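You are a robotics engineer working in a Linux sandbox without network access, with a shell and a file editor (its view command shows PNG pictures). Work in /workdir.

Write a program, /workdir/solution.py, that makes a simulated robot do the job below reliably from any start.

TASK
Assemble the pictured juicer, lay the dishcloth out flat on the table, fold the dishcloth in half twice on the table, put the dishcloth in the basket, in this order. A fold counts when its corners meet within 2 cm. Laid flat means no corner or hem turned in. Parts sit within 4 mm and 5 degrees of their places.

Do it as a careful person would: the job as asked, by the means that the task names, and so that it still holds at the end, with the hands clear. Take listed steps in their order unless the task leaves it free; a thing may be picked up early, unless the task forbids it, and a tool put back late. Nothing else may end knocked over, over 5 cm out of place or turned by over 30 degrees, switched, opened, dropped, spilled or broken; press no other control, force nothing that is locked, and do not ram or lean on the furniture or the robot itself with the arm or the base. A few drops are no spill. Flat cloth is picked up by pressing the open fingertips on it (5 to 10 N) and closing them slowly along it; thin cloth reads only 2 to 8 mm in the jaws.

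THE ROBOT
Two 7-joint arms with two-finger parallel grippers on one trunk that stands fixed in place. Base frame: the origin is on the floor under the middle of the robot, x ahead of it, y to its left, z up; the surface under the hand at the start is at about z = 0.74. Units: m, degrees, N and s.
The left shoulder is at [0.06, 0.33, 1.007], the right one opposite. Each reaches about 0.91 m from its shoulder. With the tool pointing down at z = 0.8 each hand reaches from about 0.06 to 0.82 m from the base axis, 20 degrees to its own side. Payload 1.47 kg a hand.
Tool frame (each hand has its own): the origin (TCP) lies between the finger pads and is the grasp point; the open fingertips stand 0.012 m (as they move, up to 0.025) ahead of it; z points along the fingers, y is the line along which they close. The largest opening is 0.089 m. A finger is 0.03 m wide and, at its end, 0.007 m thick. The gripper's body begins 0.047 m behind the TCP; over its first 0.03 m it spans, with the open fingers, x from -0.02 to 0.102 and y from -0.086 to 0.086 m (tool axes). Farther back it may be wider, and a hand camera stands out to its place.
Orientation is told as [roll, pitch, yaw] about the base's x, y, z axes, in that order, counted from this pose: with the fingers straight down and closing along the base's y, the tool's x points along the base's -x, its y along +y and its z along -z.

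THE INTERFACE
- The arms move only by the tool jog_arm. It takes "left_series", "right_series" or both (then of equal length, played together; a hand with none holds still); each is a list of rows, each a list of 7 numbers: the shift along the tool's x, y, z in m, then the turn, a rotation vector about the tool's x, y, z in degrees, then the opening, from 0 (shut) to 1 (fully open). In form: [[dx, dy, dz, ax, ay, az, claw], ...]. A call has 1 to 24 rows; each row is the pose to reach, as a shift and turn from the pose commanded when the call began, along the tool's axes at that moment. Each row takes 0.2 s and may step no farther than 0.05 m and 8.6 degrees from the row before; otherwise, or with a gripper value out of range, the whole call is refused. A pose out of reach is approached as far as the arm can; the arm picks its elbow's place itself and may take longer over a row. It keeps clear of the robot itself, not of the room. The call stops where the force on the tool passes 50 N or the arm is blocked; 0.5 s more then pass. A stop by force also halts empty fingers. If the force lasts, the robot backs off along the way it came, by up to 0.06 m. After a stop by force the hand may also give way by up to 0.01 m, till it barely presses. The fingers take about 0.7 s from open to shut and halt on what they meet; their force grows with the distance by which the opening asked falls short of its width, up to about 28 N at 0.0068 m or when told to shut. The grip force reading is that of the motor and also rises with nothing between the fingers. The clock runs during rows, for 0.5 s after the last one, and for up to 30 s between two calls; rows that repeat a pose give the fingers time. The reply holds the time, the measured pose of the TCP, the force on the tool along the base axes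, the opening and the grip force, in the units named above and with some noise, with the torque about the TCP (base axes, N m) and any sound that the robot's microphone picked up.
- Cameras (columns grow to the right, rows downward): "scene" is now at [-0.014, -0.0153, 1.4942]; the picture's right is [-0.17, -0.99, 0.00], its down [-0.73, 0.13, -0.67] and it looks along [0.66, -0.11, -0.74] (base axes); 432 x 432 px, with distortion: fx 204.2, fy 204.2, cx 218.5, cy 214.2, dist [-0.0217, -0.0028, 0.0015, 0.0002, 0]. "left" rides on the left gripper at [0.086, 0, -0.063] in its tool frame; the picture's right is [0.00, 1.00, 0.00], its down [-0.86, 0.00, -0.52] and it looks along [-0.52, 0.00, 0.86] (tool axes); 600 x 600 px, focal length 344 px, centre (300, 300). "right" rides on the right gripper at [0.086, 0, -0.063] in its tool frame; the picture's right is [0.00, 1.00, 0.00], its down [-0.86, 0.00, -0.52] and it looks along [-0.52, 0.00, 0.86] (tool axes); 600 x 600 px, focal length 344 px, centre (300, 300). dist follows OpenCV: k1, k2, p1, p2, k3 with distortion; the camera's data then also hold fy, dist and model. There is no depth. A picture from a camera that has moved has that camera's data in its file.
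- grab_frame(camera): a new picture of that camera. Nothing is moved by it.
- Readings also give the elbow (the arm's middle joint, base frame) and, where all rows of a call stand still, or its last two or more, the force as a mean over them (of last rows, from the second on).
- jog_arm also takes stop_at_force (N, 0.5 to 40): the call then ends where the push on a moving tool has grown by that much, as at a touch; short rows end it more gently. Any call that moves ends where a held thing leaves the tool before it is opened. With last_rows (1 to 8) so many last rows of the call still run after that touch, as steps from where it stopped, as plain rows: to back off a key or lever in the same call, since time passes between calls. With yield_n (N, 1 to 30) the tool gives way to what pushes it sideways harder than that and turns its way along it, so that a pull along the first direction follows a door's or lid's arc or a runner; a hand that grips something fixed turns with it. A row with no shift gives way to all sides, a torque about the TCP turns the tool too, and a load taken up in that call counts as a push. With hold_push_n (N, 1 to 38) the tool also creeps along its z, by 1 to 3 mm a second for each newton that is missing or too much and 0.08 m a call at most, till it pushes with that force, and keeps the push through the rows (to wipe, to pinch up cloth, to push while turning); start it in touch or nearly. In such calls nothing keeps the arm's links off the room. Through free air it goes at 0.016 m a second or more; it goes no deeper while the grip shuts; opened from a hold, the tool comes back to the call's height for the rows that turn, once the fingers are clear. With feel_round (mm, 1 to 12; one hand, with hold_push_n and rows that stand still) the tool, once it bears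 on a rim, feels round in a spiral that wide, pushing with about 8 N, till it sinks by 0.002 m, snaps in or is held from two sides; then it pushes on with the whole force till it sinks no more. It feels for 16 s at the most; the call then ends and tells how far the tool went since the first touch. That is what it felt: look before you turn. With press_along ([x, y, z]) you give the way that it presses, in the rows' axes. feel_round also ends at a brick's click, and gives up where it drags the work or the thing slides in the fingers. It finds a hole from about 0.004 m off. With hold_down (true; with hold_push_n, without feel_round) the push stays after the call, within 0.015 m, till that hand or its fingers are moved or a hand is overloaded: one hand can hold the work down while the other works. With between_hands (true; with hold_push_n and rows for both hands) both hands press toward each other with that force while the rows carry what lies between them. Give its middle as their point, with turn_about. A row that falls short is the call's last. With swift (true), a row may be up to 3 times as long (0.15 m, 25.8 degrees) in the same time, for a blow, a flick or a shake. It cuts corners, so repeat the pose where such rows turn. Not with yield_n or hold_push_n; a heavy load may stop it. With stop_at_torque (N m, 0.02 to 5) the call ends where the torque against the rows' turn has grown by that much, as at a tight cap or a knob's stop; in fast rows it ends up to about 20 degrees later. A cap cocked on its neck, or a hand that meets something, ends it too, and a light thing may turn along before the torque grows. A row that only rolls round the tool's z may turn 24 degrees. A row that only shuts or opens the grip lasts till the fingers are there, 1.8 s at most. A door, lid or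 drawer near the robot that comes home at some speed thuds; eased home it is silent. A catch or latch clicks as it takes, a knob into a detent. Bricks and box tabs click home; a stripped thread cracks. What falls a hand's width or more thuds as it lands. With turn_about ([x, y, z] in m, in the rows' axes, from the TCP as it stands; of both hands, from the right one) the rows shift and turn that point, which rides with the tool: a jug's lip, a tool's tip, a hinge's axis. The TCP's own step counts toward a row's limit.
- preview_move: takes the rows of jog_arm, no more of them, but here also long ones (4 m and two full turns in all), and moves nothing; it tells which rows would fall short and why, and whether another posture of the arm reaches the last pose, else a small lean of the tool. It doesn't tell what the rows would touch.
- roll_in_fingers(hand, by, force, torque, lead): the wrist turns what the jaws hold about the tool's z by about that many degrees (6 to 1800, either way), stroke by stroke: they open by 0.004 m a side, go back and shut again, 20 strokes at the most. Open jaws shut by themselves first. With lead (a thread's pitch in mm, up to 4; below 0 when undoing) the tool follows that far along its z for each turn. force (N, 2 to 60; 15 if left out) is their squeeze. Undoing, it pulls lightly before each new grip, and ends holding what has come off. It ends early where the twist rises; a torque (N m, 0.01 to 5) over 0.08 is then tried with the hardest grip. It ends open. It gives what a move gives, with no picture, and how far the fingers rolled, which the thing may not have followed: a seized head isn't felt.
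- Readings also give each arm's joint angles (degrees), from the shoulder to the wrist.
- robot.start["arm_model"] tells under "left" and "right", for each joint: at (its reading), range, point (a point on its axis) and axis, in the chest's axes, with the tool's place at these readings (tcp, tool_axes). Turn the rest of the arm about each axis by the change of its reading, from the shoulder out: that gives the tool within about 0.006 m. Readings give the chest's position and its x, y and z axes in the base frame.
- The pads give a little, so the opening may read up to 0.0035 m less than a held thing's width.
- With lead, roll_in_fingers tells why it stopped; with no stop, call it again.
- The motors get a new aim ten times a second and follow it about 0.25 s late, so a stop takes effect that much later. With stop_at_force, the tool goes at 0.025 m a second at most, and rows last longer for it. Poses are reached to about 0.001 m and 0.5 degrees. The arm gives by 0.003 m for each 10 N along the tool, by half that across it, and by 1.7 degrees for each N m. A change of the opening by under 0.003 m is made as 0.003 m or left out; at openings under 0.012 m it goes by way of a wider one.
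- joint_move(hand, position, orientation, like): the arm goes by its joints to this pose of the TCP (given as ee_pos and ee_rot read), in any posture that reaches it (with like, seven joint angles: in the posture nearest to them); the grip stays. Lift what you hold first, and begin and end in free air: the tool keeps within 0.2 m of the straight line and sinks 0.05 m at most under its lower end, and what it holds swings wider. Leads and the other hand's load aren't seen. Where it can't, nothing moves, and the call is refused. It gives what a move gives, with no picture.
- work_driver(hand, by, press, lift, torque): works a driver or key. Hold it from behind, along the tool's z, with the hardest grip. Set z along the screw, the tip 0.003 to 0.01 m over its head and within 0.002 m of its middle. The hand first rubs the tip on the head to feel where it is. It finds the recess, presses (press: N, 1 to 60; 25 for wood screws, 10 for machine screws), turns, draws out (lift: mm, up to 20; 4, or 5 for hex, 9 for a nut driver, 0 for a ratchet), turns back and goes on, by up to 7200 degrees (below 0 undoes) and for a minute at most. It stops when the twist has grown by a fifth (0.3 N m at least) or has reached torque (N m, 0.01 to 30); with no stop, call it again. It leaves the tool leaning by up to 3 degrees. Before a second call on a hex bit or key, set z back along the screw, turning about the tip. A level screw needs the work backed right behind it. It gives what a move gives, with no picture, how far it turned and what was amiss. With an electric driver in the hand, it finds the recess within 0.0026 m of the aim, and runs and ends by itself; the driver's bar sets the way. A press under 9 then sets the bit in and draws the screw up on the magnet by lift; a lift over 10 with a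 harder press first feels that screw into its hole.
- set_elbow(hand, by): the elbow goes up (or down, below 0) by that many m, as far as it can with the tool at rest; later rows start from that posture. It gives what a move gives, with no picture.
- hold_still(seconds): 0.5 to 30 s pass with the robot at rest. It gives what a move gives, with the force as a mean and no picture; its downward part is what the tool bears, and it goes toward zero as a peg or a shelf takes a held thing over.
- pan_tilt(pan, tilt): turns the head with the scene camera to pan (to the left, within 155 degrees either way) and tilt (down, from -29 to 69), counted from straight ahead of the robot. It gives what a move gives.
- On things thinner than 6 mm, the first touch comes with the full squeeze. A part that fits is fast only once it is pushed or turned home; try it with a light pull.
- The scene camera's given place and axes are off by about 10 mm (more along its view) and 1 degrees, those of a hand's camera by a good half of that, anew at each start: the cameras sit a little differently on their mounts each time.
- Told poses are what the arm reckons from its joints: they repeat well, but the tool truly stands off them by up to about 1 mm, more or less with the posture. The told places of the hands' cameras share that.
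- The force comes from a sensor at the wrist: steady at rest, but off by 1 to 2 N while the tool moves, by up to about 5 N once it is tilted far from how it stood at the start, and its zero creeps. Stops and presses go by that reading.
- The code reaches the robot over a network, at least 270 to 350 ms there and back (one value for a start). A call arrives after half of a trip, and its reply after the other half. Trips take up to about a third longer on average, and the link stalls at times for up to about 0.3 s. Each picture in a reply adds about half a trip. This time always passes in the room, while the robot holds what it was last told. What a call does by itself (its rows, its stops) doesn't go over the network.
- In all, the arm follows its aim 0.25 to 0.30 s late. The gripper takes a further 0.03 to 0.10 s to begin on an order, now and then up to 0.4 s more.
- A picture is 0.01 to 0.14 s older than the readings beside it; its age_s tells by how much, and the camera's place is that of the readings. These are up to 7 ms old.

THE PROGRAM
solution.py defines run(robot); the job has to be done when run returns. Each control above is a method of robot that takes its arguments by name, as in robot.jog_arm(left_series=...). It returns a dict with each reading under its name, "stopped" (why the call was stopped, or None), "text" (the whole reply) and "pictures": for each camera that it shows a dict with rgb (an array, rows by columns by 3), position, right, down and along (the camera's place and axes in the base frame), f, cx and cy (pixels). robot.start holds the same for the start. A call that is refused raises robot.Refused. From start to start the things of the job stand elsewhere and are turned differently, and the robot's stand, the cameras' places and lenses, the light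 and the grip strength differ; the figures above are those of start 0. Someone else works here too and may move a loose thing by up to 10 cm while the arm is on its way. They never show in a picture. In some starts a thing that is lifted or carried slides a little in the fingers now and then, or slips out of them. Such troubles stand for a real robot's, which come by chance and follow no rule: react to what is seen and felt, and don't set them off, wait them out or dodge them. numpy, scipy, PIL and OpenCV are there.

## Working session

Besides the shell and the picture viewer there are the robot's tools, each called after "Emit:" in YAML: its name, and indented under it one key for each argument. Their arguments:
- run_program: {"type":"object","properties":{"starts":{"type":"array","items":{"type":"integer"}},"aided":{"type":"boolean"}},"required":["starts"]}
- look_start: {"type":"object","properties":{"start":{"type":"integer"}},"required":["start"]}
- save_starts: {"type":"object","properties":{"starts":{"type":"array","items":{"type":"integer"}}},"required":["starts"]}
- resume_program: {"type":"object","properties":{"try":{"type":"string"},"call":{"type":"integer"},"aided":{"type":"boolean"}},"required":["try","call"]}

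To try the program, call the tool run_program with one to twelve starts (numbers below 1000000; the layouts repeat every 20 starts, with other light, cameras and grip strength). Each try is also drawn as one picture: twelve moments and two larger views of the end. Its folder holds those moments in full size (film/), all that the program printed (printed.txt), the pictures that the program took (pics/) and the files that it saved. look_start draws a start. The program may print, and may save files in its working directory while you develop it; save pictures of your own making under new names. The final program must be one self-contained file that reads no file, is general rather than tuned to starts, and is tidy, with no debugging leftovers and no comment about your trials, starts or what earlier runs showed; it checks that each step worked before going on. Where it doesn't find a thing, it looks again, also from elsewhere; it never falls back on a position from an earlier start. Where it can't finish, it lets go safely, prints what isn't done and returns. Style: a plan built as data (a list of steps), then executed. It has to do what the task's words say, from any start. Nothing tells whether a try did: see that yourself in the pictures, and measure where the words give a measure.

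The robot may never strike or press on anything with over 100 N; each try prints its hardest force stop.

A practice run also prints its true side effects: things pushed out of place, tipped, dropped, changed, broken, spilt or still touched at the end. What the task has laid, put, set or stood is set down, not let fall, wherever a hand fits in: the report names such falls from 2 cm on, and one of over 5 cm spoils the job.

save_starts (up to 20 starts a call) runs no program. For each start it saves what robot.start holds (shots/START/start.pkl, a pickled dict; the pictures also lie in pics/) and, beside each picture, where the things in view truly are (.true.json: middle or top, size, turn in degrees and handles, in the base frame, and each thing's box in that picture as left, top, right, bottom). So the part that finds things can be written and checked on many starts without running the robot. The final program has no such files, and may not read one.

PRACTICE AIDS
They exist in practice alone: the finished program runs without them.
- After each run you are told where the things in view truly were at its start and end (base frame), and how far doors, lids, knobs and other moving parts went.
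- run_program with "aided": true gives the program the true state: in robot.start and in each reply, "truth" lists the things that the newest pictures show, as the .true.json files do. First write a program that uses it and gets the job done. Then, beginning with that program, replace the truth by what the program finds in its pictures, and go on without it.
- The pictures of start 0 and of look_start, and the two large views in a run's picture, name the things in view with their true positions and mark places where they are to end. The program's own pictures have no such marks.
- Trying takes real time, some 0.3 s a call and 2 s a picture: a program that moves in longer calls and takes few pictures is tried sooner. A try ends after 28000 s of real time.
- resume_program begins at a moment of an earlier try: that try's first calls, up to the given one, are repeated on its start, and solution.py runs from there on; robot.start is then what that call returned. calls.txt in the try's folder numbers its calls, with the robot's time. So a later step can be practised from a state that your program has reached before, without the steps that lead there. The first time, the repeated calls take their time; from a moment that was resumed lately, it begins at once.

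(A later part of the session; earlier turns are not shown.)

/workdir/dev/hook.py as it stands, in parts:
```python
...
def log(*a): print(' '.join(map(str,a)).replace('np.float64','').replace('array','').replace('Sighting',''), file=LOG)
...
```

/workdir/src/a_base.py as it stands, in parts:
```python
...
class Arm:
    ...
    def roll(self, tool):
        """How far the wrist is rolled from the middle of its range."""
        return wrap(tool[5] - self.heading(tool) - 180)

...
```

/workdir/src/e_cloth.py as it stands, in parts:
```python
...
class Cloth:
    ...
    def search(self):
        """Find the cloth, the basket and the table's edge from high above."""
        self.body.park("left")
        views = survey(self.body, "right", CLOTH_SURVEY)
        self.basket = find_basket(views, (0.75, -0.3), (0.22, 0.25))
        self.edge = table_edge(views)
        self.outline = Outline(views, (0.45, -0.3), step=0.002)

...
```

Emit:
run_program:
  starts: [50,51,52,53,54,55,56,57,58,59]
  aided: true

```text
start 50: the program ran to its end; ended at 302 s after 120 calls; force stops 0; side effects: none; picture: runs/047_start50/film.png
truly, at the start (base frame, m): juicer stand middle [0.317, 0.143, 0.754], turned -122.0 degrees; juice cup middle [0.472, 0.489, 0.781], turned 10.0 degrees; pip strainer middle [0.296, 0.484, 0.757], turned -90.0 degrees; pulp sieve middle [0.497, 0.158, 0.753], turned -147.0 degrees; lemon cone middle [0.359, 0.364, 0.771], turned -90.0 degrees; dust dome middle [0.476, 0.343, 0.778], turned -90.0 degrees; lime cone middle [0.298, 0.316, 0.761], turned -90.0 degrees; dome grip middle [0.264, 0.381, 0.755], turned -90.0 degrees; dishcloth middle [0.398, -0.238, 0.756], its own corners [[0.558, -0.217, 0.741], [0.507,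 -0.345, 0.741], [0.287, -0.23, 0.741], [0.334, -0.073, 0.741]], 43% lying open; table top [0.585, 0.315, 0.74], turned 90.0 degrees; linen tray top [0.768, -0.276, 0.745], turned -101.0 degrees; leaflet middle [0.718, 0.115, 0.873], turned -88.0 degrees; draining tray middle [0.384, 0.416, 0.746], turned -90.0 degrees; basket middle [0.768, -0.276, 0.76], turned -101.0 degrees
truly, at the end (base frame, m): juicer stand middle [0.317, 0.143, 0.754], turned -122.0 degrees; juice cup middle [0.472, 0.489, 0.781], turned 10.0 degrees; pip strainer middle [0.296, 0.484, 0.757], turned -90.0 degrees; pulp sieve middle [0.497, 0.158, 0.753], turned -147.0 degrees; lemon cone middle [0.359, 0.364, 0.771], turned -90.0 degrees; dust dome middle [0.476, 0.343, 0.778], turned -90.0 degrees; lime cone middle [0.298, 0.316, 0.761], turned -90.0 degrees; dome grip middle [0.264, 0.381, 0.755], turned -90.0 degrees; dishcloth middle [0.327, -0.3, 0.743], its own corners [[0.264, -0.097, 0.745], [0.263, -0.488, 0.754], [0.265, -0.504, 0.743], [0.262, -0.108, 0.741]], 51% lying open; table top [0.585, 0.315, 0.74], turned 90.0 degrees; linen tray top [0.768, -0.276, 0.745], turned -101.0 degrees; draining tray middle [0.384, 0.416, 0.746], turned -90.0 degrees
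could not fold the dishcloth once: the corners of the first fold do not meet
['fold the dishcloth once', 'fold the dishcloth again', 'put the dishcloth in the basket', 'take the hands clear'] 2

start 51: the program ran to its end; ended at 575 s after 231 calls; force stops 0; side effects: none; picture: runs/047_start51/film.png
truly, at the start (base frame, m): juicer stand middle [0.308, -0.037, 0.754], turned -59.0 degrees; juice cup middle [0.465, 0.34, 0.781], turned 11.0 degrees; pip strainer middle [0.289, 0.33, 0.757], turned -89.0 degrees; pulp sieve middle [0.478, -0.001, 0.753], turned -6.0 degrees; lemon cone middle [0.355, 0.212, 0.771], turned -89.0 degrees; dust dome middle [0.473, 0.195, 0.778], turned -89.0 degrees; lime cone middle [0.296, 0.162, 0.761], turned -89.0 degrees; dome grip middle [0.26, 0.225, 0.755], turned -89.0 degrees; dishcloth middle [0.39, -0.387, 0.757], its own corners [[0.493, -0.309, 0.741], [0.507, -0.481, 0.741], [0.284, -0.439, 0.742], [0.269, -0.26, 0.741]], 41% lying open; table top [0.585, 0.165, 0.74], turned 90.0 degrees; draining tray middle [0.379, 0.264, 0.746], turned -89.0 degrees; leaflet middle [0.717, -0.022, 0.873], turned -93.0 degrees; basket middle [0.706, -0.408, 0.76], turned -86.0 degrees
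truly, at the end (base frame, m): juicer stand middle [0.308, -0.037, 0.754], turned -59.0 degrees; juice cup middle [0.465, 0.34, 0.781], turned 11.0 degrees; pip strainer middle [0.289, 0.33, 0.757], turned -89.0 degrees; pulp sieve middle [0.478, -0.001, 0.753], turned -6.0 degrees; lemon cone middle [0.355, 0.212, 0.771], turned -89.0 degrees; dust dome middle [0.473, 0.195, 0.778], turned -89.0 degrees; lime cone middle [0.296, 0.162, 0.761], turned -89.0 degrees; dome grip middle [0.26, 0.225, 0.755], turned -89.0 degrees; dishcloth middle [0.705, -0.415, 0.749], its own corners [[0.643, -0.518, 0.753], [0.641, -0.505, 0.746], [0.646, -0.517, 0.748], [0.641, -0.516, 0.752]], 26% lying open; table top [0.585, 0.165, 0.74], turned 90.0 degrees; linen tray top [0.706, -0.408, 0.745], turned -86.0 degrees
[] 3

start 52: the program ran to its end; ended at 497 s after 200 calls; force stops 0; side effects: none; picture: runs/047_start52/film.png
truly, at the start (base frame, m): juicer stand middle [0.337, -0.003, 0.754], turned -83.0 degrees; juice cup middle [0.523, 0.33, 0.781], turned 10.0 degrees; pip strainer middle [0.347, 0.324, 0.757], turned -90.0 degrees; pulp sieve middle [0.51, 0.025, 0.753], turned 112.0 degrees; lemon cone middle [0.411, 0.204, 0.771], turned -90.0 degrees; dust dome middle [0.528, 0.185, 0.778], turned -90.0 degrees; lime cone middle [0.351, 0.156, 0.761], turned -90.0 degrees; dome grip middle [0.315, 0.219, 0.755], turned -90.0 degrees; dishcloth middle [0.414, -0.378, 0.75], its own corners [[0.549, -0.38, 0.741], [0.46, -0.517, 0.741], [0.3, -0.353, 0.741], [0.391, -0.206, 0.741]], 44% lying open; table top [0.635, 0.165, 0.74], turned 90.0 degrees; linen tray top [0.819, -0.398, 0.745], turned -94.0 degrees; draining tray middle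 [0.435, 0.256, 0.746], turned -90.0 degrees; leaflet middle [0.761, 0.007, 0.873], turned -94.0 degrees
truly, at the end (base frame, m): juicer stand middle [0.337, -0.003, 0.754], turned -83.0 degrees; juice cup middle [0.523, 0.33, 0.781], turned 10.0 degrees; pip strainer middle [0.347, 0.324, 0.757], turned -90.0 degrees; pulp sieve middle [0.51, 0.025, 0.753], turned 112.0 degrees; lemon cone middle [0.411, 0.204, 0.771], turned -90.0 degrees; dust dome middle [0.528, 0.185, 0.778], turned -90.0 degrees; lime cone middle [0.351, 0.156, 0.761], turned -90.0 degrees; dome grip middle [0.315, 0.219, 0.755], turned -90.0 degrees; dishcloth middle [0.807, -0.411, 0.749], its own corners [[0.728, -0.5, 0.747], [0.73, -0.495, 0.746], [0.719, -0.483, 0.746], [0.729, -0.5, 0.757]], 26% lying open; table top [0.635, 0.165, 0.74], turned 90.0 degrees; linen tray top [0.819, -0.398, 0.745], turned -94.0 degrees
[] 2

start 53: the program ran to its end; ended at 544 s after 228 calls; force stops 1, the hardest at 50 N; side effects: none; picture: runs/047_start53/film.png
truly, at the start (base frame, m): juicer stand middle [0.338, 0.189, 0.754], turned -56.0 degrees; juice cup middle [0.517, 0.537, 0.781], turned 9.0 degrees; pip strainer middle [0.341, 0.535, 0.757], turned -91.0 degrees; pulp sieve middle [0.567, 0.175, 0.753], turned -162.0 degrees; lemon cone middle [0.402, 0.414, 0.771], turned -91.0 degrees; dust dome middle [0.519, 0.392, 0.778], turned -91.0 degrees; lime cone middle [0.342, 0.367, 0.761], turned -91.0 degrees; dome grip middle [0.307, 0.431, 0.755], turned -91.0 degrees; dishcloth middle [0.429, -0.123, 0.754], its own corners [[0.557, -0.08, 0.741], [0.528, -0.253, 0.741], [0.331, -0.115, 0.741], [0.354, 0.04, 0.741]], 46% lying open; table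 top [0.635, 0.365, 0.74], turned 90.0 degrees; linen tray top [0.777, -0.225, 0.745], turned -116.0 degrees; draining tray middle [0.428, 0.465, 0.746], turned -91.0 degrees; leaflet middle [0.761, 0.226, 0.873], turned -87.0 degrees
truly, at the end (base frame, m): juicer stand middle [0.338, 0.189, 0.754], turned -56.0 degrees; juice cup middle [0.517, 0.537, 0.781], turned 9.0 degrees; pip strainer middle [0.341, 0.535, 0.757], turned -91.0 degrees; pulp sieve middle [0.567, 0.175, 0.753], turned -162.0 degrees; lemon cone middle [0.402, 0.414, 0.771], turned -91.0 degrees; dust dome middle [0.519, 0.392, 0.778], turned -91.0 degrees; lime cone middle [0.342, 0.367, 0.761], turned -91.0 degrees; dome grip middle [0.307, 0.431, 0.755], turned -91.0 degrees; dishcloth middle [0.754, -0.234, 0.752], its own corners [[0.651, -0.297, 0.747], [0.662, -0.264, 0.746], [0.662, -0.286, 0.746], [0.655, -0.304, 0.746]], 26% lying open; table top [0.635, 0.365, 0.74], turned 90.0 degrees; linen tray top [0.777, -0.225, 0.745], turned -116.0 degrees; draining tray middle [0.428, 0.465, 0.746], turned -91.0 degrees
[] 3

start 54: the program ran to its end; ended at 471 s after 186 calls; force stops 1, the hardest at 50 N; side effects: none; picture: runs/047_start54/film.png
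truly, at the start (base frame, m): juicer stand middle [0.407, -0.016, 0.754], turned 102.0 degrees; juice cup middle [0.572, 0.338, 0.781], turned 15.0 degrees; pip strainer middle [0.397, 0.317, 0.757], turned -85.0 degrees; pulp sieve middle [0.581, 0.02, 0.753], turned 16.0 degrees; lemon cone middle [0.47, 0.203, 0.771], turned -85.0 degrees; dust dome middle [0.588, 0.193, 0.778], turned -85.0 degrees; lime cone middle [0.415, 0.15, 0.761], turned -85.0 degrees; dome grip middle [0.374, 0.211, 0.755], turned -85.0 degrees; dishcloth middle [0.469, -0.451, 0.752], its own corners [[0.62, -0.45, 0.741], [0.521, -0.569, 0.742], [0.386, -0.416, 0.741], [0.437, -0.276, 0.741]], 43% lying open; table top [0.685, 0.165, 0.74], turned 90.0 degrees; linen tray top [0.869, -0.412, 0.745], turned -61.0 degrees; draining tray middle [0.491, 0.257, 0.746], turned -85.0 degrees; leaflet middle [0.818, 0.065, 0.873], turned -91.0 degrees
truly, at the end (base frame, m): juicer stand middle [0.407, -0.016, 0.754], turned 102.0 degrees; juice cup middle [0.572, 0.338, 0.781], turned 15.0 degrees; pip strainer middle [0.397, 0.317, 0.757], turned -85.0 degrees; pulp sieve middle [0.581, 0.02, 0.753], turned 16.0 degrees; lemon cone middle [0.47, 0.203, 0.771], turned -85.0 degrees; dust dome middle [0.588, 0.193, 0.778], turned -85.0 degrees; lime cone middle [0.415, 0.15, 0.761], turned -85.0 degrees; dome grip middle [0.374, 0.211, 0.755], turned -85.0 degrees; dishcloth middle [0.417, -0.331, 0.743], its own corners [[0.567, -0.169, 0.741], [0.53, -0.478, 0.741], [0.286, -0.523, 0.765], [0.283, -0.139, 0.755]], 92% lying open; table top [0.685, 0.165, 0.74], turned 90.0 degrees; linen tray top [0.869, -0.412, 0.745], turned -61.0 degrees
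RuntimeError: rounds

start 55: the program ran to its end; ended at 680 s after 279 calls; force stops 0; side effects: none; picture: runs/047_start55/film.png
truly, at the start (base frame, m): juicer stand middle [0.445, 0.125, 0.754], turned 157.0 degrees; juice cup middle [0.583, 0.485, 0.781], turned 10.0 degrees; pip strainer middle [0.407, 0.48, 0.757], turned -90.0 degrees; pulp sieve middle [0.608, 0.15, 0.753], turned 68.0 degrees; lemon cone middle [0.47, 0.36, 0.771], turned -90.0 degrees; dust dome middle [0.587, 0.34, 0.778], turned -90.0 degrees; lime cone middle [0.41, 0.312, 0.761], turned -90.0 degrees; dome grip middle [0.375, 0.376, 0.755], turned -90.0 degrees; dishcloth middle [0.495, -0.279, 0.757], its own corners [[0.625, -0.249, 0.741], [0.574, -0.412, 0.741], [0.396, -0.264, 0.743], [0.439, -0.12, 0.741]], 39% lying open; table top [0.685, 0.315, 0.74], turned 90.0 degrees; linen tray top [0.882, -0.25, 0.745], turned -74.0 degrees; draining tray middle [0.495, 0.412, 0.746], turned -90.0 degrees
truly, at the end (base frame, m): juicer stand middle [0.445, 0.125, 0.754], turned 157.0 degrees; juice cup middle [0.583, 0.485, 0.781], turned 10.0 degrees; pip strainer middle [0.407, 0.48, 0.757], turned -90.0 degrees; pulp sieve middle [0.608, 0.15, 0.753], turned 68.0 degrees; lemon cone middle [0.47, 0.36, 0.771], turned -90.0 degrees; dust dome middle [0.587, 0.34, 0.778], turned -90.0 degrees; lime cone middle [0.41, 0.312, 0.761], turned -90.0 degrees; dome grip middle [0.375, 0.376, 0.755], turned -90.0 degrees; dishcloth middle [0.868, -0.261, 0.749], its own corners [[0.811, -0.366, 0.747], [0.817, -0.368, 0.746], [0.808, -0.353, 0.746], [0.812, -0.366, 0.755]], 26% lying open; table top [0.685, 0.315, 0.74], turned 90.0 degrees; linen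 tray top [0.882, -0.25, 0.745], turned -74.0 degrees; draining tray middle [0.495, 0.412, 0.746], turned -90.0 degrees
[] 5

start 56: the program ran to its end; ended at 457 s after 198 calls; force stops 0; side effects: none; picture: runs/047_start56/film.png
truly, at the start (base frame, m): juicer stand middle [0.491, 0.149, 0.754], turned -65.0 degrees; juice cup middle [0.602, 0.498, 0.781], turned 83.0 degrees; pip strainer middle [0.458, 0.508, 0.757], turned 8.0 degrees; pulp sieve middle [0.663, 0.124, 0.753], turned -31.0 degrees; lemon cone middle [0.517, 0.365, 0.771], turned -92.0 degrees; dust dome middle [0.634, 0.34, 0.778], turned -92.0 degrees; lime cone middle [0.456, 0.319, 0.761], turned -92.0 degrees; dome grip middle [0.423, 0.384, 0.755], turned -92.0 degrees; dishcloth middle [0.53, -0.285, 0.754], its own corners [[0.666, -0.261, 0.741], [0.625, -0.404, 0.741], [0.438, -0.269, 0.745], [0.462, -0.117, 0.741]], 41% lying open; table top [0.735, 0.315, 0.74], turned 90.0 degrees; linen tray top [0.838, -0.242, 0.745], turned -81.0 degrees; draining tray middle [0.544, 0.416, 0.746], turned -92.0 degrees
truly, at the end (base frame, m): juicer stand middle [0.491, 0.149, 0.754], turned -65.0 degrees; juice cup middle [0.602, 0.498, 0.781], turned 83.0 degrees; pip strainer middle [0.458, 0.508, 0.757], turned 8.0 degrees; pulp sieve middle [0.663, 0.124, 0.753], turned -31.0 degrees; lemon cone middle [0.517, 0.365, 0.771], turned -92.0 degrees; dust dome middle [0.634, 0.34, 0.778], turned -92.0 degrees; lime cone middle [0.456, 0.319, 0.761], turned -92.0 degrees; dome grip middle [0.423, 0.384, 0.755], turned -92.0 degrees; dishcloth middle [0.509, -0.305, 0.742], its own corners [[0.668, -0.128, 0.745], [0.613, -0.5, 0.741], [0.348, -0.492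, 0.741], [0.39, -0.116, 0.741]], 96% lying open; table top [0.735, 0.315, 0.74], turned 90.0 degrees; linen tray top [0.838, -0.242, 0.745], turned -81.0 degrees; basket middle [0.838, -0.242, 0.76], turned -81.0 degrees
RuntimeError: rounds

start 57: the program ran to its end; ended at 461 s after 201 calls; force stops 0; side effects: none; picture: runs/047_start57/film.png
truly, at the start (base frame, m): juicer stand middle [0.384, 0.125, 0.754], turned 45.0 degrees; juice cup middle [0.514, 0.482, 0.781], turned 7.0 degrees; pip strainer middle [0.338, 0.485, 0.757], turned -93.0 degrees; pulp sieve middle [0.588, 0.129, 0.753], turned -86.0 degrees; lemon cone middle [0.395, 0.362, 0.771], turned -93.0 degrees; dust dome middle [0.511, 0.337, 0.778], turned -93.0 degrees; lime cone middle [0.333, 0.317, 0.761], turned -93.0 degrees; dome grip middle [0.301, 0.383, 0.755], turned -93.0 degrees; dishcloth middle [0.438, -0.283, 0.753], its own corners [[0.568, -0.22, 0.741], [0.539, -0.374, 0.741], [0.32, -0.308, 0.749], [0.337, -0.145, 0.741]], 42% lying open; table top [0.635, 0.315, 0.74], turned 90.0 degrees; linen tray top [0.811, -0.25, 0.745], turned -94.0 degrees; draining tray middle [0.423, 0.413, 0.746], turned -93.0 degrees
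truly, at the end (base frame, m): juicer stand middle [0.384, 0.125, 0.754], turned 45.0 degrees; juice cup middle [0.514, 0.482, 0.781], turned 7.0 degrees; pip strainer middle [0.338, 0.485, 0.757], turned -93.0 degrees; pulp sieve middle [0.588, 0.129, 0.753], turned -86.0 degrees; lemon cone middle [0.395, 0.362, 0.771], turned -93.0 degrees; dust dome middle [0.511, 0.337, 0.778], turned -93.0 degrees; lime cone middle [0.333, 0.317, 0.761], turned -93.0 degrees; dome grip middle [0.301, 0.383, 0.755], turned -93.0 degrees; dishcloth middle [0.801, -0.257, 0.749], its own corners [[0.72, -0.342, 0.748], [0.719, -0.34, 0.747], [0.712, -0.33, 0.746], [0.721, -0.342, 0.759]], 26% lying open; table top [0.635, 0.315, 0.74], turned 90.0 degrees; linen tray top [0.811, -0.25, 0.745], turned -94.0 degrees; draining tray middle [0.423, 0.413, 0.746], turned -93.0 degrees
[] 2

start 58: the program ran to its end; ended at 526 s after 230 calls; force stops 0; side effects: none; picture: runs/047_start58/film.png
truly, at the start (base frame, m): juicer stand middle [0.344, 0.033, 0.754], turned 21.0 degrees; juice cup middle [0.468, 0.388, 0.781], turned 16.0 degrees; pip strainer middle [0.294, 0.366, 0.757], turned -84.0 degrees; pulp sieve middle [0.536, 0.076, 0.753], turned -172.0 degrees; lemon cone middle [0.368, 0.253, 0.771], turned -84.0 degrees; dust dome middle [0.487, 0.244, 0.778], turned -84.0 degrees; lime cone middle [0.313, 0.199, 0.761], turned -84.0 degrees; dome grip middle [0.272, 0.259, 0.755], turned -84.0 degrees; dishcloth middle [0.384, -0.302, 0.754], its own corners [[0.512, -0.281, 0.741], [0.455, -0.418, 0.741], [0.273, -0.28, 0.741], [0.315, -0.13, 0.741]], 46% lying open; table top [0.585, 0.215, 0.74], turned 90.0 degrees; linen tray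 top [0.789, -0.352, 0.745], turned -82.0 degrees; draining tray middle [0.388, 0.307, 0.746], turned -84.0 degrees; leaflet middle [0.715, 0.07, 0.873], turned -90.0 degrees
truly, at the end (base frame, m): juicer stand middle [0.344, 0.033, 0.754], turned 21.0 degrees; juice cup middle [0.468, 0.388, 0.781], turned 16.0 degrees; pip strainer middle [0.294, 0.366, 0.757], turned -84.0 degrees; pulp sieve middle [0.536, 0.076, 0.753], turned -172.0 degrees; lemon cone middle [0.368, 0.253, 0.771], turned -84.0 degrees; dust dome middle [0.487, 0.244, 0.778], turned -84.0 degrees; lime cone middle [0.313, 0.199, 0.761], turned -84.0 degrees; dome grip middle [0.272, 0.259, 0.755], turned -84.0 degrees; dishcloth middle [0.778, -0.363, 0.749], its own corners [[0.717, -0.466, 0.747], [0.719, -0.461, 0.746], [0.707, -0.451, 0.746], [0.722, -0.466, 0.757]], 26% lying open; table top [0.585, 0.215, 0.74], turned 90.0 degrees; linen tray top [0.789, -0.352, 0.745], turned -82.0 degrees
[] 3

start 59: the program ran to its end; ended at 485 s after 194 calls; force stops 0; side effects: none; picture: runs/047_start59/film.png
truly, at the start (base frame, m): juicer stand middle [0.413, 0.077, 0.754], turned -124.0 degrees; juice cup middle [0.533, 0.435, 0.781], turned 10.0 degrees; pip strainer middle [0.357, 0.43, 0.757], turned -90.0 degrees; pulp sieve middle [0.576, 0.105, 0.753], turned 104.0 degrees; lemon cone middle [0.42, 0.31, 0.771], turned -90.0 degrees; dust dome middle [0.537, 0.29, 0.778], turned -90.0 degrees; lime cone middle [0.36, 0.262, 0.761], turned -90.0 degrees; dome grip middle [0.325, 0.326, 0.755], turned -90.0 degrees; dishcloth middle [0.445, -0.348, 0.752], its own corners [[0.573, -0.275, 0.741], [0.535, -0.451, 0.741], [0.328, -0.372,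 0.741], [0.359, -0.2, 0.741]], 45% lying open; table top [0.635, 0.265, 0.74], turned 90.0 degrees; linen tray top [0.683, -0.265, 0.745], turned -93.0 degrees; draining tray middle [0.445, 0.362, 0.746], turned -90.0 degrees; basket middle [0.683, -0.265, 0.76], turned -93.0 degrees; leaflet middle [0.765, 0.131, 0.873], turned -87.0 degrees
truly, at the end (base frame, m): juicer stand middle [0.413, 0.077, 0.754], turned -124.0 degrees; juice cup middle [0.533, 0.435, 0.781], turned 10.0 degrees; pip strainer middle [0.357, 0.43, 0.757], turned -90.0 degrees; pulp sieve middle [0.576, 0.105, 0.753], turned 104.0 degrees; lemon cone middle [0.42, 0.31, 0.771], turned -90.0 degrees; dust dome middle [0.537, 0.29, 0.778], turned -90.0 degrees; lime cone middle [0.36, 0.262, 0.761], turned -90.0 degrees; dome grip middle [0.325, 0.326, 0.755], turned -90.0 degrees; dishcloth middle [0.393, -0.302, 0.742], its own corners [[0.308, -0.114, 0.762], [0.306, -0.496, 0.747], [0.54, -0.493, 0.741], [0.528, -0.112, 0.757]], 85% lying open; table top [0.635, 0.265, 0.74], turned 90.0 degrees; linen tray top [0.655, -0.218, 0.745], turned -111.0 degrees; basket middle [0.655, -0.218, 0.76], turned -111.0 degrees; draining tray middle [0.445, 0.362, 0.746], turned -90.0 degrees
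RuntimeError: rounds
```

```bash
cd /workdir; cat > dev/sum.py <<'E'
"""sum.py RUN [v]: per start, the true state of the cloth at the end of each step"""
import sys,re,glob,ast,itertools,numpy as np
def cloth(l):
    m=re.search(r"\('CLOTH', (\[\[.*?\]\]), ([\d.]+), ([\d.]+)\)",l)
    return m and (np.array(ast.literal_eval(m[1])),float(m[2]),float(m[3]))
def mm(v): return '/'.join(str(int(round(1000*x))) for x in v)
for d in sorted(glob.glob(f'/workdir/runs/{int(sys.argv[1]):03d}_start*'),key=lambda s:int(s.split('start')[1])):
    out=[]; n=0; step=''; last=None
    def close():
        if last is None: return
        c,o,top=last; D=sorted(np.linalg.norm(a-b) for a,b in itertools.combinations(c,2))
        if 'flat' in step: out.append(f"FLAT@{n} open {o} up {mm(c[:,2]-.741)} sides {mm(np.linalg.norm(c-np.roll(c,1,0),axis=1))}")
        elif 'once' in step: out.append(f"F1@{n} {mm(D[:2])}")
        elif 'again' in step: out.append(f"F2@{n} {mm(D[-1:])}")
        elif 'put the' in step: out.append(f"IN@{n} {mm(D[-1:])}")
    for l in open(d+'/log.txt'):
        m=re.match(r'  #(\d+)',l)
        if m: n=int(m[1])
        if l.startswith('STEP'): close(); step=l; last=None
        if l.startswith('look') and cloth(l):
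            last=cloth(l)
            if 'flat' in step: out.append(f'{last[1]}@{n}')
        if l.startswith('stretched'): s=float(l.split()[1])
        if l.startswith('over') and 'flat' in step: out.append(f'[{s:.3f}]')
        if l.startswith('draw'): out.append('draw')
        if l.startswith('scooped'): out.append(f"w{float(l.split()[1])*1000:.1f}")
        if l.startswith(('SLIP','TROUBLE')): out.append(f'!!@{n} '+l.strip()[:60])
        if l.startswith(('RuntimeError','ValueError','TypeError','IndexError','AttributeError','NameError','KeyError')): out.append('!!'+l.strip()[:80])
        if m and 'STOP' in l and 'STOP force' not in l and 'fit the' not in step: out.append(f'!@{n} '+l.split('STOP ')[1][:40].strip())
        if m and ('OOR' in l or 'would meet' in l): out.append(f'oor@{n}')
        if l.startswith('wall'): out.append(l.strip())
    print(d.split('start')[1],' '.join(out))
E
python3 dev/sum.py 47
```

```text
50 0.43@37 !@53 stopped in row 4 (left hand): force [0.275] 0.97@66 !@82 stopped in row 5 (right hand): force [0.371] 0.99@95 FLAT@95 open 0.99 up 12/10/0/5 sides 291/387/294/397 !!@115 TROUBLE the corners of the first fold do not meet wall 617 sim 301.6
51 0.41@38 !@54 stopped in row 3 (right hand): force [0.239] 0.92@67 !@83 stopped in row 5 (left hand): force !@85 stopped in row 2 (left hand): force [0.373] 1.0@98 !@114 stopped in row 6 (left hand): force [0.379] 0.99@127 FLAT@127 open 0.99 up 1/0/1/5 sides 290/395/295/395 F1@147 7/10 w3.9 F2@199 10 w6.6 IN@229 15 wall 1343 sim 574.9
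52 0.44@38 !@54 stopped in row 3 (left hand): force [0.240] 0.95@67 !@83 stopped in row 5 (right hand): force [0.354] oor@87 1.0@96 FLAT@96 open 1.0 up 5/9/0/6 sides 295/390/295/395 F1@116 4/12 w4.1 F2@168 4 w7.2 IN@198 23 wall 1087 sim 496.6
53 0.46@38 !@53 stopped in row 3 (left hand): force [0.255] 0.93@66 !@73 stopped in row 4 (right hand): the arm w !@80 stopped in row 2 (right hand): the arm w !@82 stopped in row 12 (right hand): force th [0.358] oor@86 0.98@95 !@102 stopped in row 4 (right hand): the arm w !@109 stopped in row 3 (right hand): the arm w !@111 stopped in row 19 (left hand): force the [0.382] oor@115 1.0@124 FLAT@124 open 1.0 up 6/0/0/5 sides 296/396/296/395 F1@144 6/10 !@162 stopped in row 2 (right hand): the held w3.5 !@186 stopped in row 5 (right hand): the force F2@196 118 w12.8 oor@218 IN@226 41 wall 1155 sim 544.2
54 0.43@38 !@54 stopped in row 3 (left hand): force [0.273] 0.95@67 !@87 stopped in row 13 (left hand): the force !@89 stopped in row 6 (left hand): force [0.349] 0.99@102 !@118 stopped in row 6 (left hand): force [0.383] !@121 stopped in row 18 (left hand): the held !!@121 SLIP the dishcloth has slipped from a hand 0.88@133 !!@143 SLIP the left hand has not got hold of the dishcloth 0.87@155 !@171 stopped in row 2 (left hand): force !@173 stopped in row 1 (left hand): force [0.201] 0.92@186 !!RuntimeError: rounds wall 1082 sim 469.8
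55 0.39@37 !!@51 SLIP the right hand has not got hold of the dishcloth 0.42@61 [0.420] 0.56@90 !@106 stopped in row 5 (right hand): force [0.357] 0.48@119 !@135 stopped in row 5 (right hand): force !@137 stopped in row 2 (right hand): force [0.383] 0.87@150 !@166 stopped in row 5 (right hand): force [0.381] 0.99@179 FLAT@179 open 0.99 up 0/2/6/11 sides 296/395/295/392 F1@199 3/11 w3.6 F2@246 11 w6.4 IN@277 17 wall 1515 sim 680.3
56 0.41@37 !@53 stopped in row 3 (right hand): force [0.268] 0.97@66 !@82 stopped in row 5 (left hand): force [0.376] 0.89@95 !@108 stopped in row 2 (left hand): the held t !@118 stopped in row 5 (right hand): force [0.381] 0.98@131 !@144 stopped in row 2 (left hand): the held t !!@153 SLIP the left hand has not got hold of the dishcloth 0.96@165 !!@186 SLIP the left hand has not got hold of the dishcloth 0.96@198 !!RuntimeError: rounds wall 1063 sim 456.3
57 0.42@37 !@53 stopped in row 4 (left hand): force !@55 stopped in row 2 (right hand): force [0.291] 0.99@68 !@84 stopped in row 5 (left hand): force [0.376] oor@88 1.0@97 FLAT@97 open 1.0 up 4/8/0/7 sides 295/392/296/397 F1@117 5/13 w4.1 F2@169 10 w6.5 IN@199 20 wall 1023 sim 461.0
58 0.46@38 !@54 stopped in row 3 (right hand): force [0.242] 0.89@67 !@83 stopped in row 5 (right hand): force [0.379] 0.96@96 !@112 stopped in row 6 (right hand): force [0.379] 1.0@125 FLAT@125 open 1.0 up 8/9/0/8 sides 295/392/293/396 F1@145 8/13 w3.6 F2@197 8 w6.7 IN@228 24 wall 1163 sim 525.8
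59 0.45@37 !@53 stopped in row 5 (left hand): force [0.257] 0.94@66 !@82 stopped in row 5 (left hand): force [0.381] oor@86 0.95@95 !@111 stopped in row 5 (right hand): force !@113 stopped in row 2 (right hand): force !@115 stopped in row 2 (left hand): force !@117 stopped in row 2 (left hand): force [0.389] oor@121 0.82@130 !@152 stopped in row 5 (left hand): force [0.378] oor@156 0.82@165 !@181 stopped in row 2 (right hand): force [0.240] 0.85@194 !!RuntimeError: rounds wall 1108 sim 484.3
```

```bash
cd /workdir; cat > dev/f1.py <<'E'
import sys,re,glob,ast,numpy as np
np.set_printoptions(linewidth=200)
def cloth(l):
    m=re.search(r"\('CLOTH', (\[\[.*?\]\]), ([\d.]+), ([\d.]+)\)",l)
    return m and np.array(ast.literal_eval(m[1]))
for d in sorted(glob.glob(f'/workdir/runs/{int(sys.argv[1]):03d}_start*')):
    on=False; last=None; out=[]
    for l in open(d+'/log.txt'):
        if l.startswith('STEP'):
            on='once' in l
            if on and last is not None:
                c=last; nl,nr,fr,fl=[int(np.argmax(c[:,:2]@v)) for v in ((-1,1),(-1,-1),(1,-1),(1,1))]
                u=c[fl]+c[nl]-c[fr]-c[nr]; u=u[:2]/np.linalg.norm(u[:2]); A=np.array([[u[1],-u[0]],u])
                out.append(f'ids {nl}{nr}{fr}{fl} up {((c[[nl,nr,fr,fl],2]-.741)*1000).round().astype(int)} flat dy {np.round([1000*(c[fl]-c[nl])[:2]@u,1000*(c[fr]-c[nr])[:2]@u]).astype(int)}')
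        c=cloth(l)
        if c is None: continue
        if l.startswith('look'): last=c
        if on and l.startswith(('pinched','ridge','released')) and out:
            out.append(l[:3]+' '+' '.join(str(np.round(1000*A@(c[a]-c[b])[:2]).astype(int)) for a,b in ((fl,nl),(fr,nr))))
    if out: print(d[-2:],re.sub(r'\[ +','[',re.sub(' +',' ',' | '.join(out))))
E
python3 dev/f1.py 47
```

```text
50 ids 0123 up [12 10 0 5] flat dy [5 -5] | pin [268 -12] [252 -8] | rid [29 -12] [31 -14] | rid [3 -11] [2 -16] | rel [-2 -11] [2 -16] | rel [-2 -11] [2 -16]
51 ids 3210 up [5 1 0 1] flat dy [7 7] | pin [251 5] [256 7] | rid [5 3] [10 5] | rid [-2 3] [3 5] | rel [-3 3] [3 5]
52 ids 0123 up [5 9 0 6] flat dy [-2 -7] | pin [257 -4] [254 -7] | rid [22 -5] [15 -4] | rid [2 -2] [0 -6] | rel [1 -2] [0 -6]
53 ids 3210 up [5 0 0 6] flat dy [4 3] | pin [256 3] [256 5] | rid [13 2] [13 4] | rid [6 5] [2 4] | rel [6 4] [2 5]
55 ids 0123 up [0 2 6 11] flat dy [-1 2] | pin [257 -3] [254 1] | rid [22 -1] [22 0] | rid [4 -1] [9 -2] | rel [3 -1] [8 -1]
57 ids 0123 up [4 8 0 7] flat dy [-2 -7] | pin [256 -5] [257 -6] | rid [18 -4] [18 -4] | rid [0 -4] [1 -6] | rel [0 -4] [1 -6]
58 ids 0123 up [8 9 0 8] flat dy [-3 -7] | pin [256 -6] [254 -7] | rid [25 -3] [24 -4] | rid [7 -3] [4 -7] | rel [6 -3] [3 -6]
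```

```bash
cd /workdir; cat dev/sheet.py | head -30; python3 dev/sheet.py 47 54 56 59 55 53 s260
```

```text
"""sheet.py RUN [starts]: one row of top-down looks per start"""
exec(open('/workdir/dev/env.py').read())
import re
run=int(sys.argv[1]); rows=[]; sel=[a for a in sys.argv[2:] if a.isdigit()]; S=int(next((a[1:] for a in sys.argv[2:] if a[0]=='s'),200)); skip=int(next((a[1:] for a in sys.argv[2:] if a[0]=='k'),0))
for d in sorted(glob.glob(f'/workdir/runs/{run:03d}_start*'),key=lambda d:int(d.split('start')[1])):
    if sel and d.split('start')[1] not in sel: continue
    F=files(d,'right'); cam=camera(d,'right'); k=0; idx=[]
    for l in open(d+'/log.txt'):
        if 'pic right' in l: k+=1; n=re.match(r'  #(\d+)',l)[1]
        if l.startswith('look'): idx.append([k-1,n,l,None])
        if l.startswith('side') and idx: idx[-1][3]=[float(x) for x in re.findall(r'-?\d+\.\d*',l)[1:5]]
    off=len(F)-k; ims=[]
    for i,n,l,side in idx[skip:]:
        V=View(load(F[i-1+off]),*cam)
        P=np.array([[float(x) for x in m] for m in re.findall(r'\((-?[\d.]+), (-?[\d.]+), ([\d.]+)\)',l)]); c=(P[:,:2].min(0)+P[:,:2].max(0))/2
        g=Map(c,0.235,0.47/(S*2)); im=np.clip(g.of(V,V.rgb,0.742)[::-1,::-1]*1.25,0,255).astype(np.uint8).copy()
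        Q=lambda p:tuple(int(round(v)) for v in (g.xy.shape[0]-1-(np.array(p[:2])-g.origin)/g.step)[::-1])
        if side:
            for p in (side[:2],side[2:]): cv2.circle(im,Q(p),8,(0,255,0),2)
        m=re.search(r"'CLOTH', (\[\[.*\]\])",l)
        if m:
            for j,p in enumerate(eval(m[1])): cv2.putText(im,str(j),tuple(np.add(Q(p),(-6,6)).tolist()),0,.7,(0,255,255),2)
        cv2.putText(im,'%s @%s'%(d.split('start')[1],n),(5,24),0,.8,(255,255,255),2); ims.append(cv2.resize(im,(S,S),interpolation=cv2.INTER_AREA))
    rows.append(ims)
W=min(9,max(map(len,rows))); rows=[r[i:i+W] for r in rows for i in range(0,len(r),W)]
cv2.imwrite('/workdir/v/m.png',np.vstack([np.hstack(r+[np.zeros((S,S,3),np.uint8)]*(W-len(r))) for r in rows])[:,:,::-1])
```

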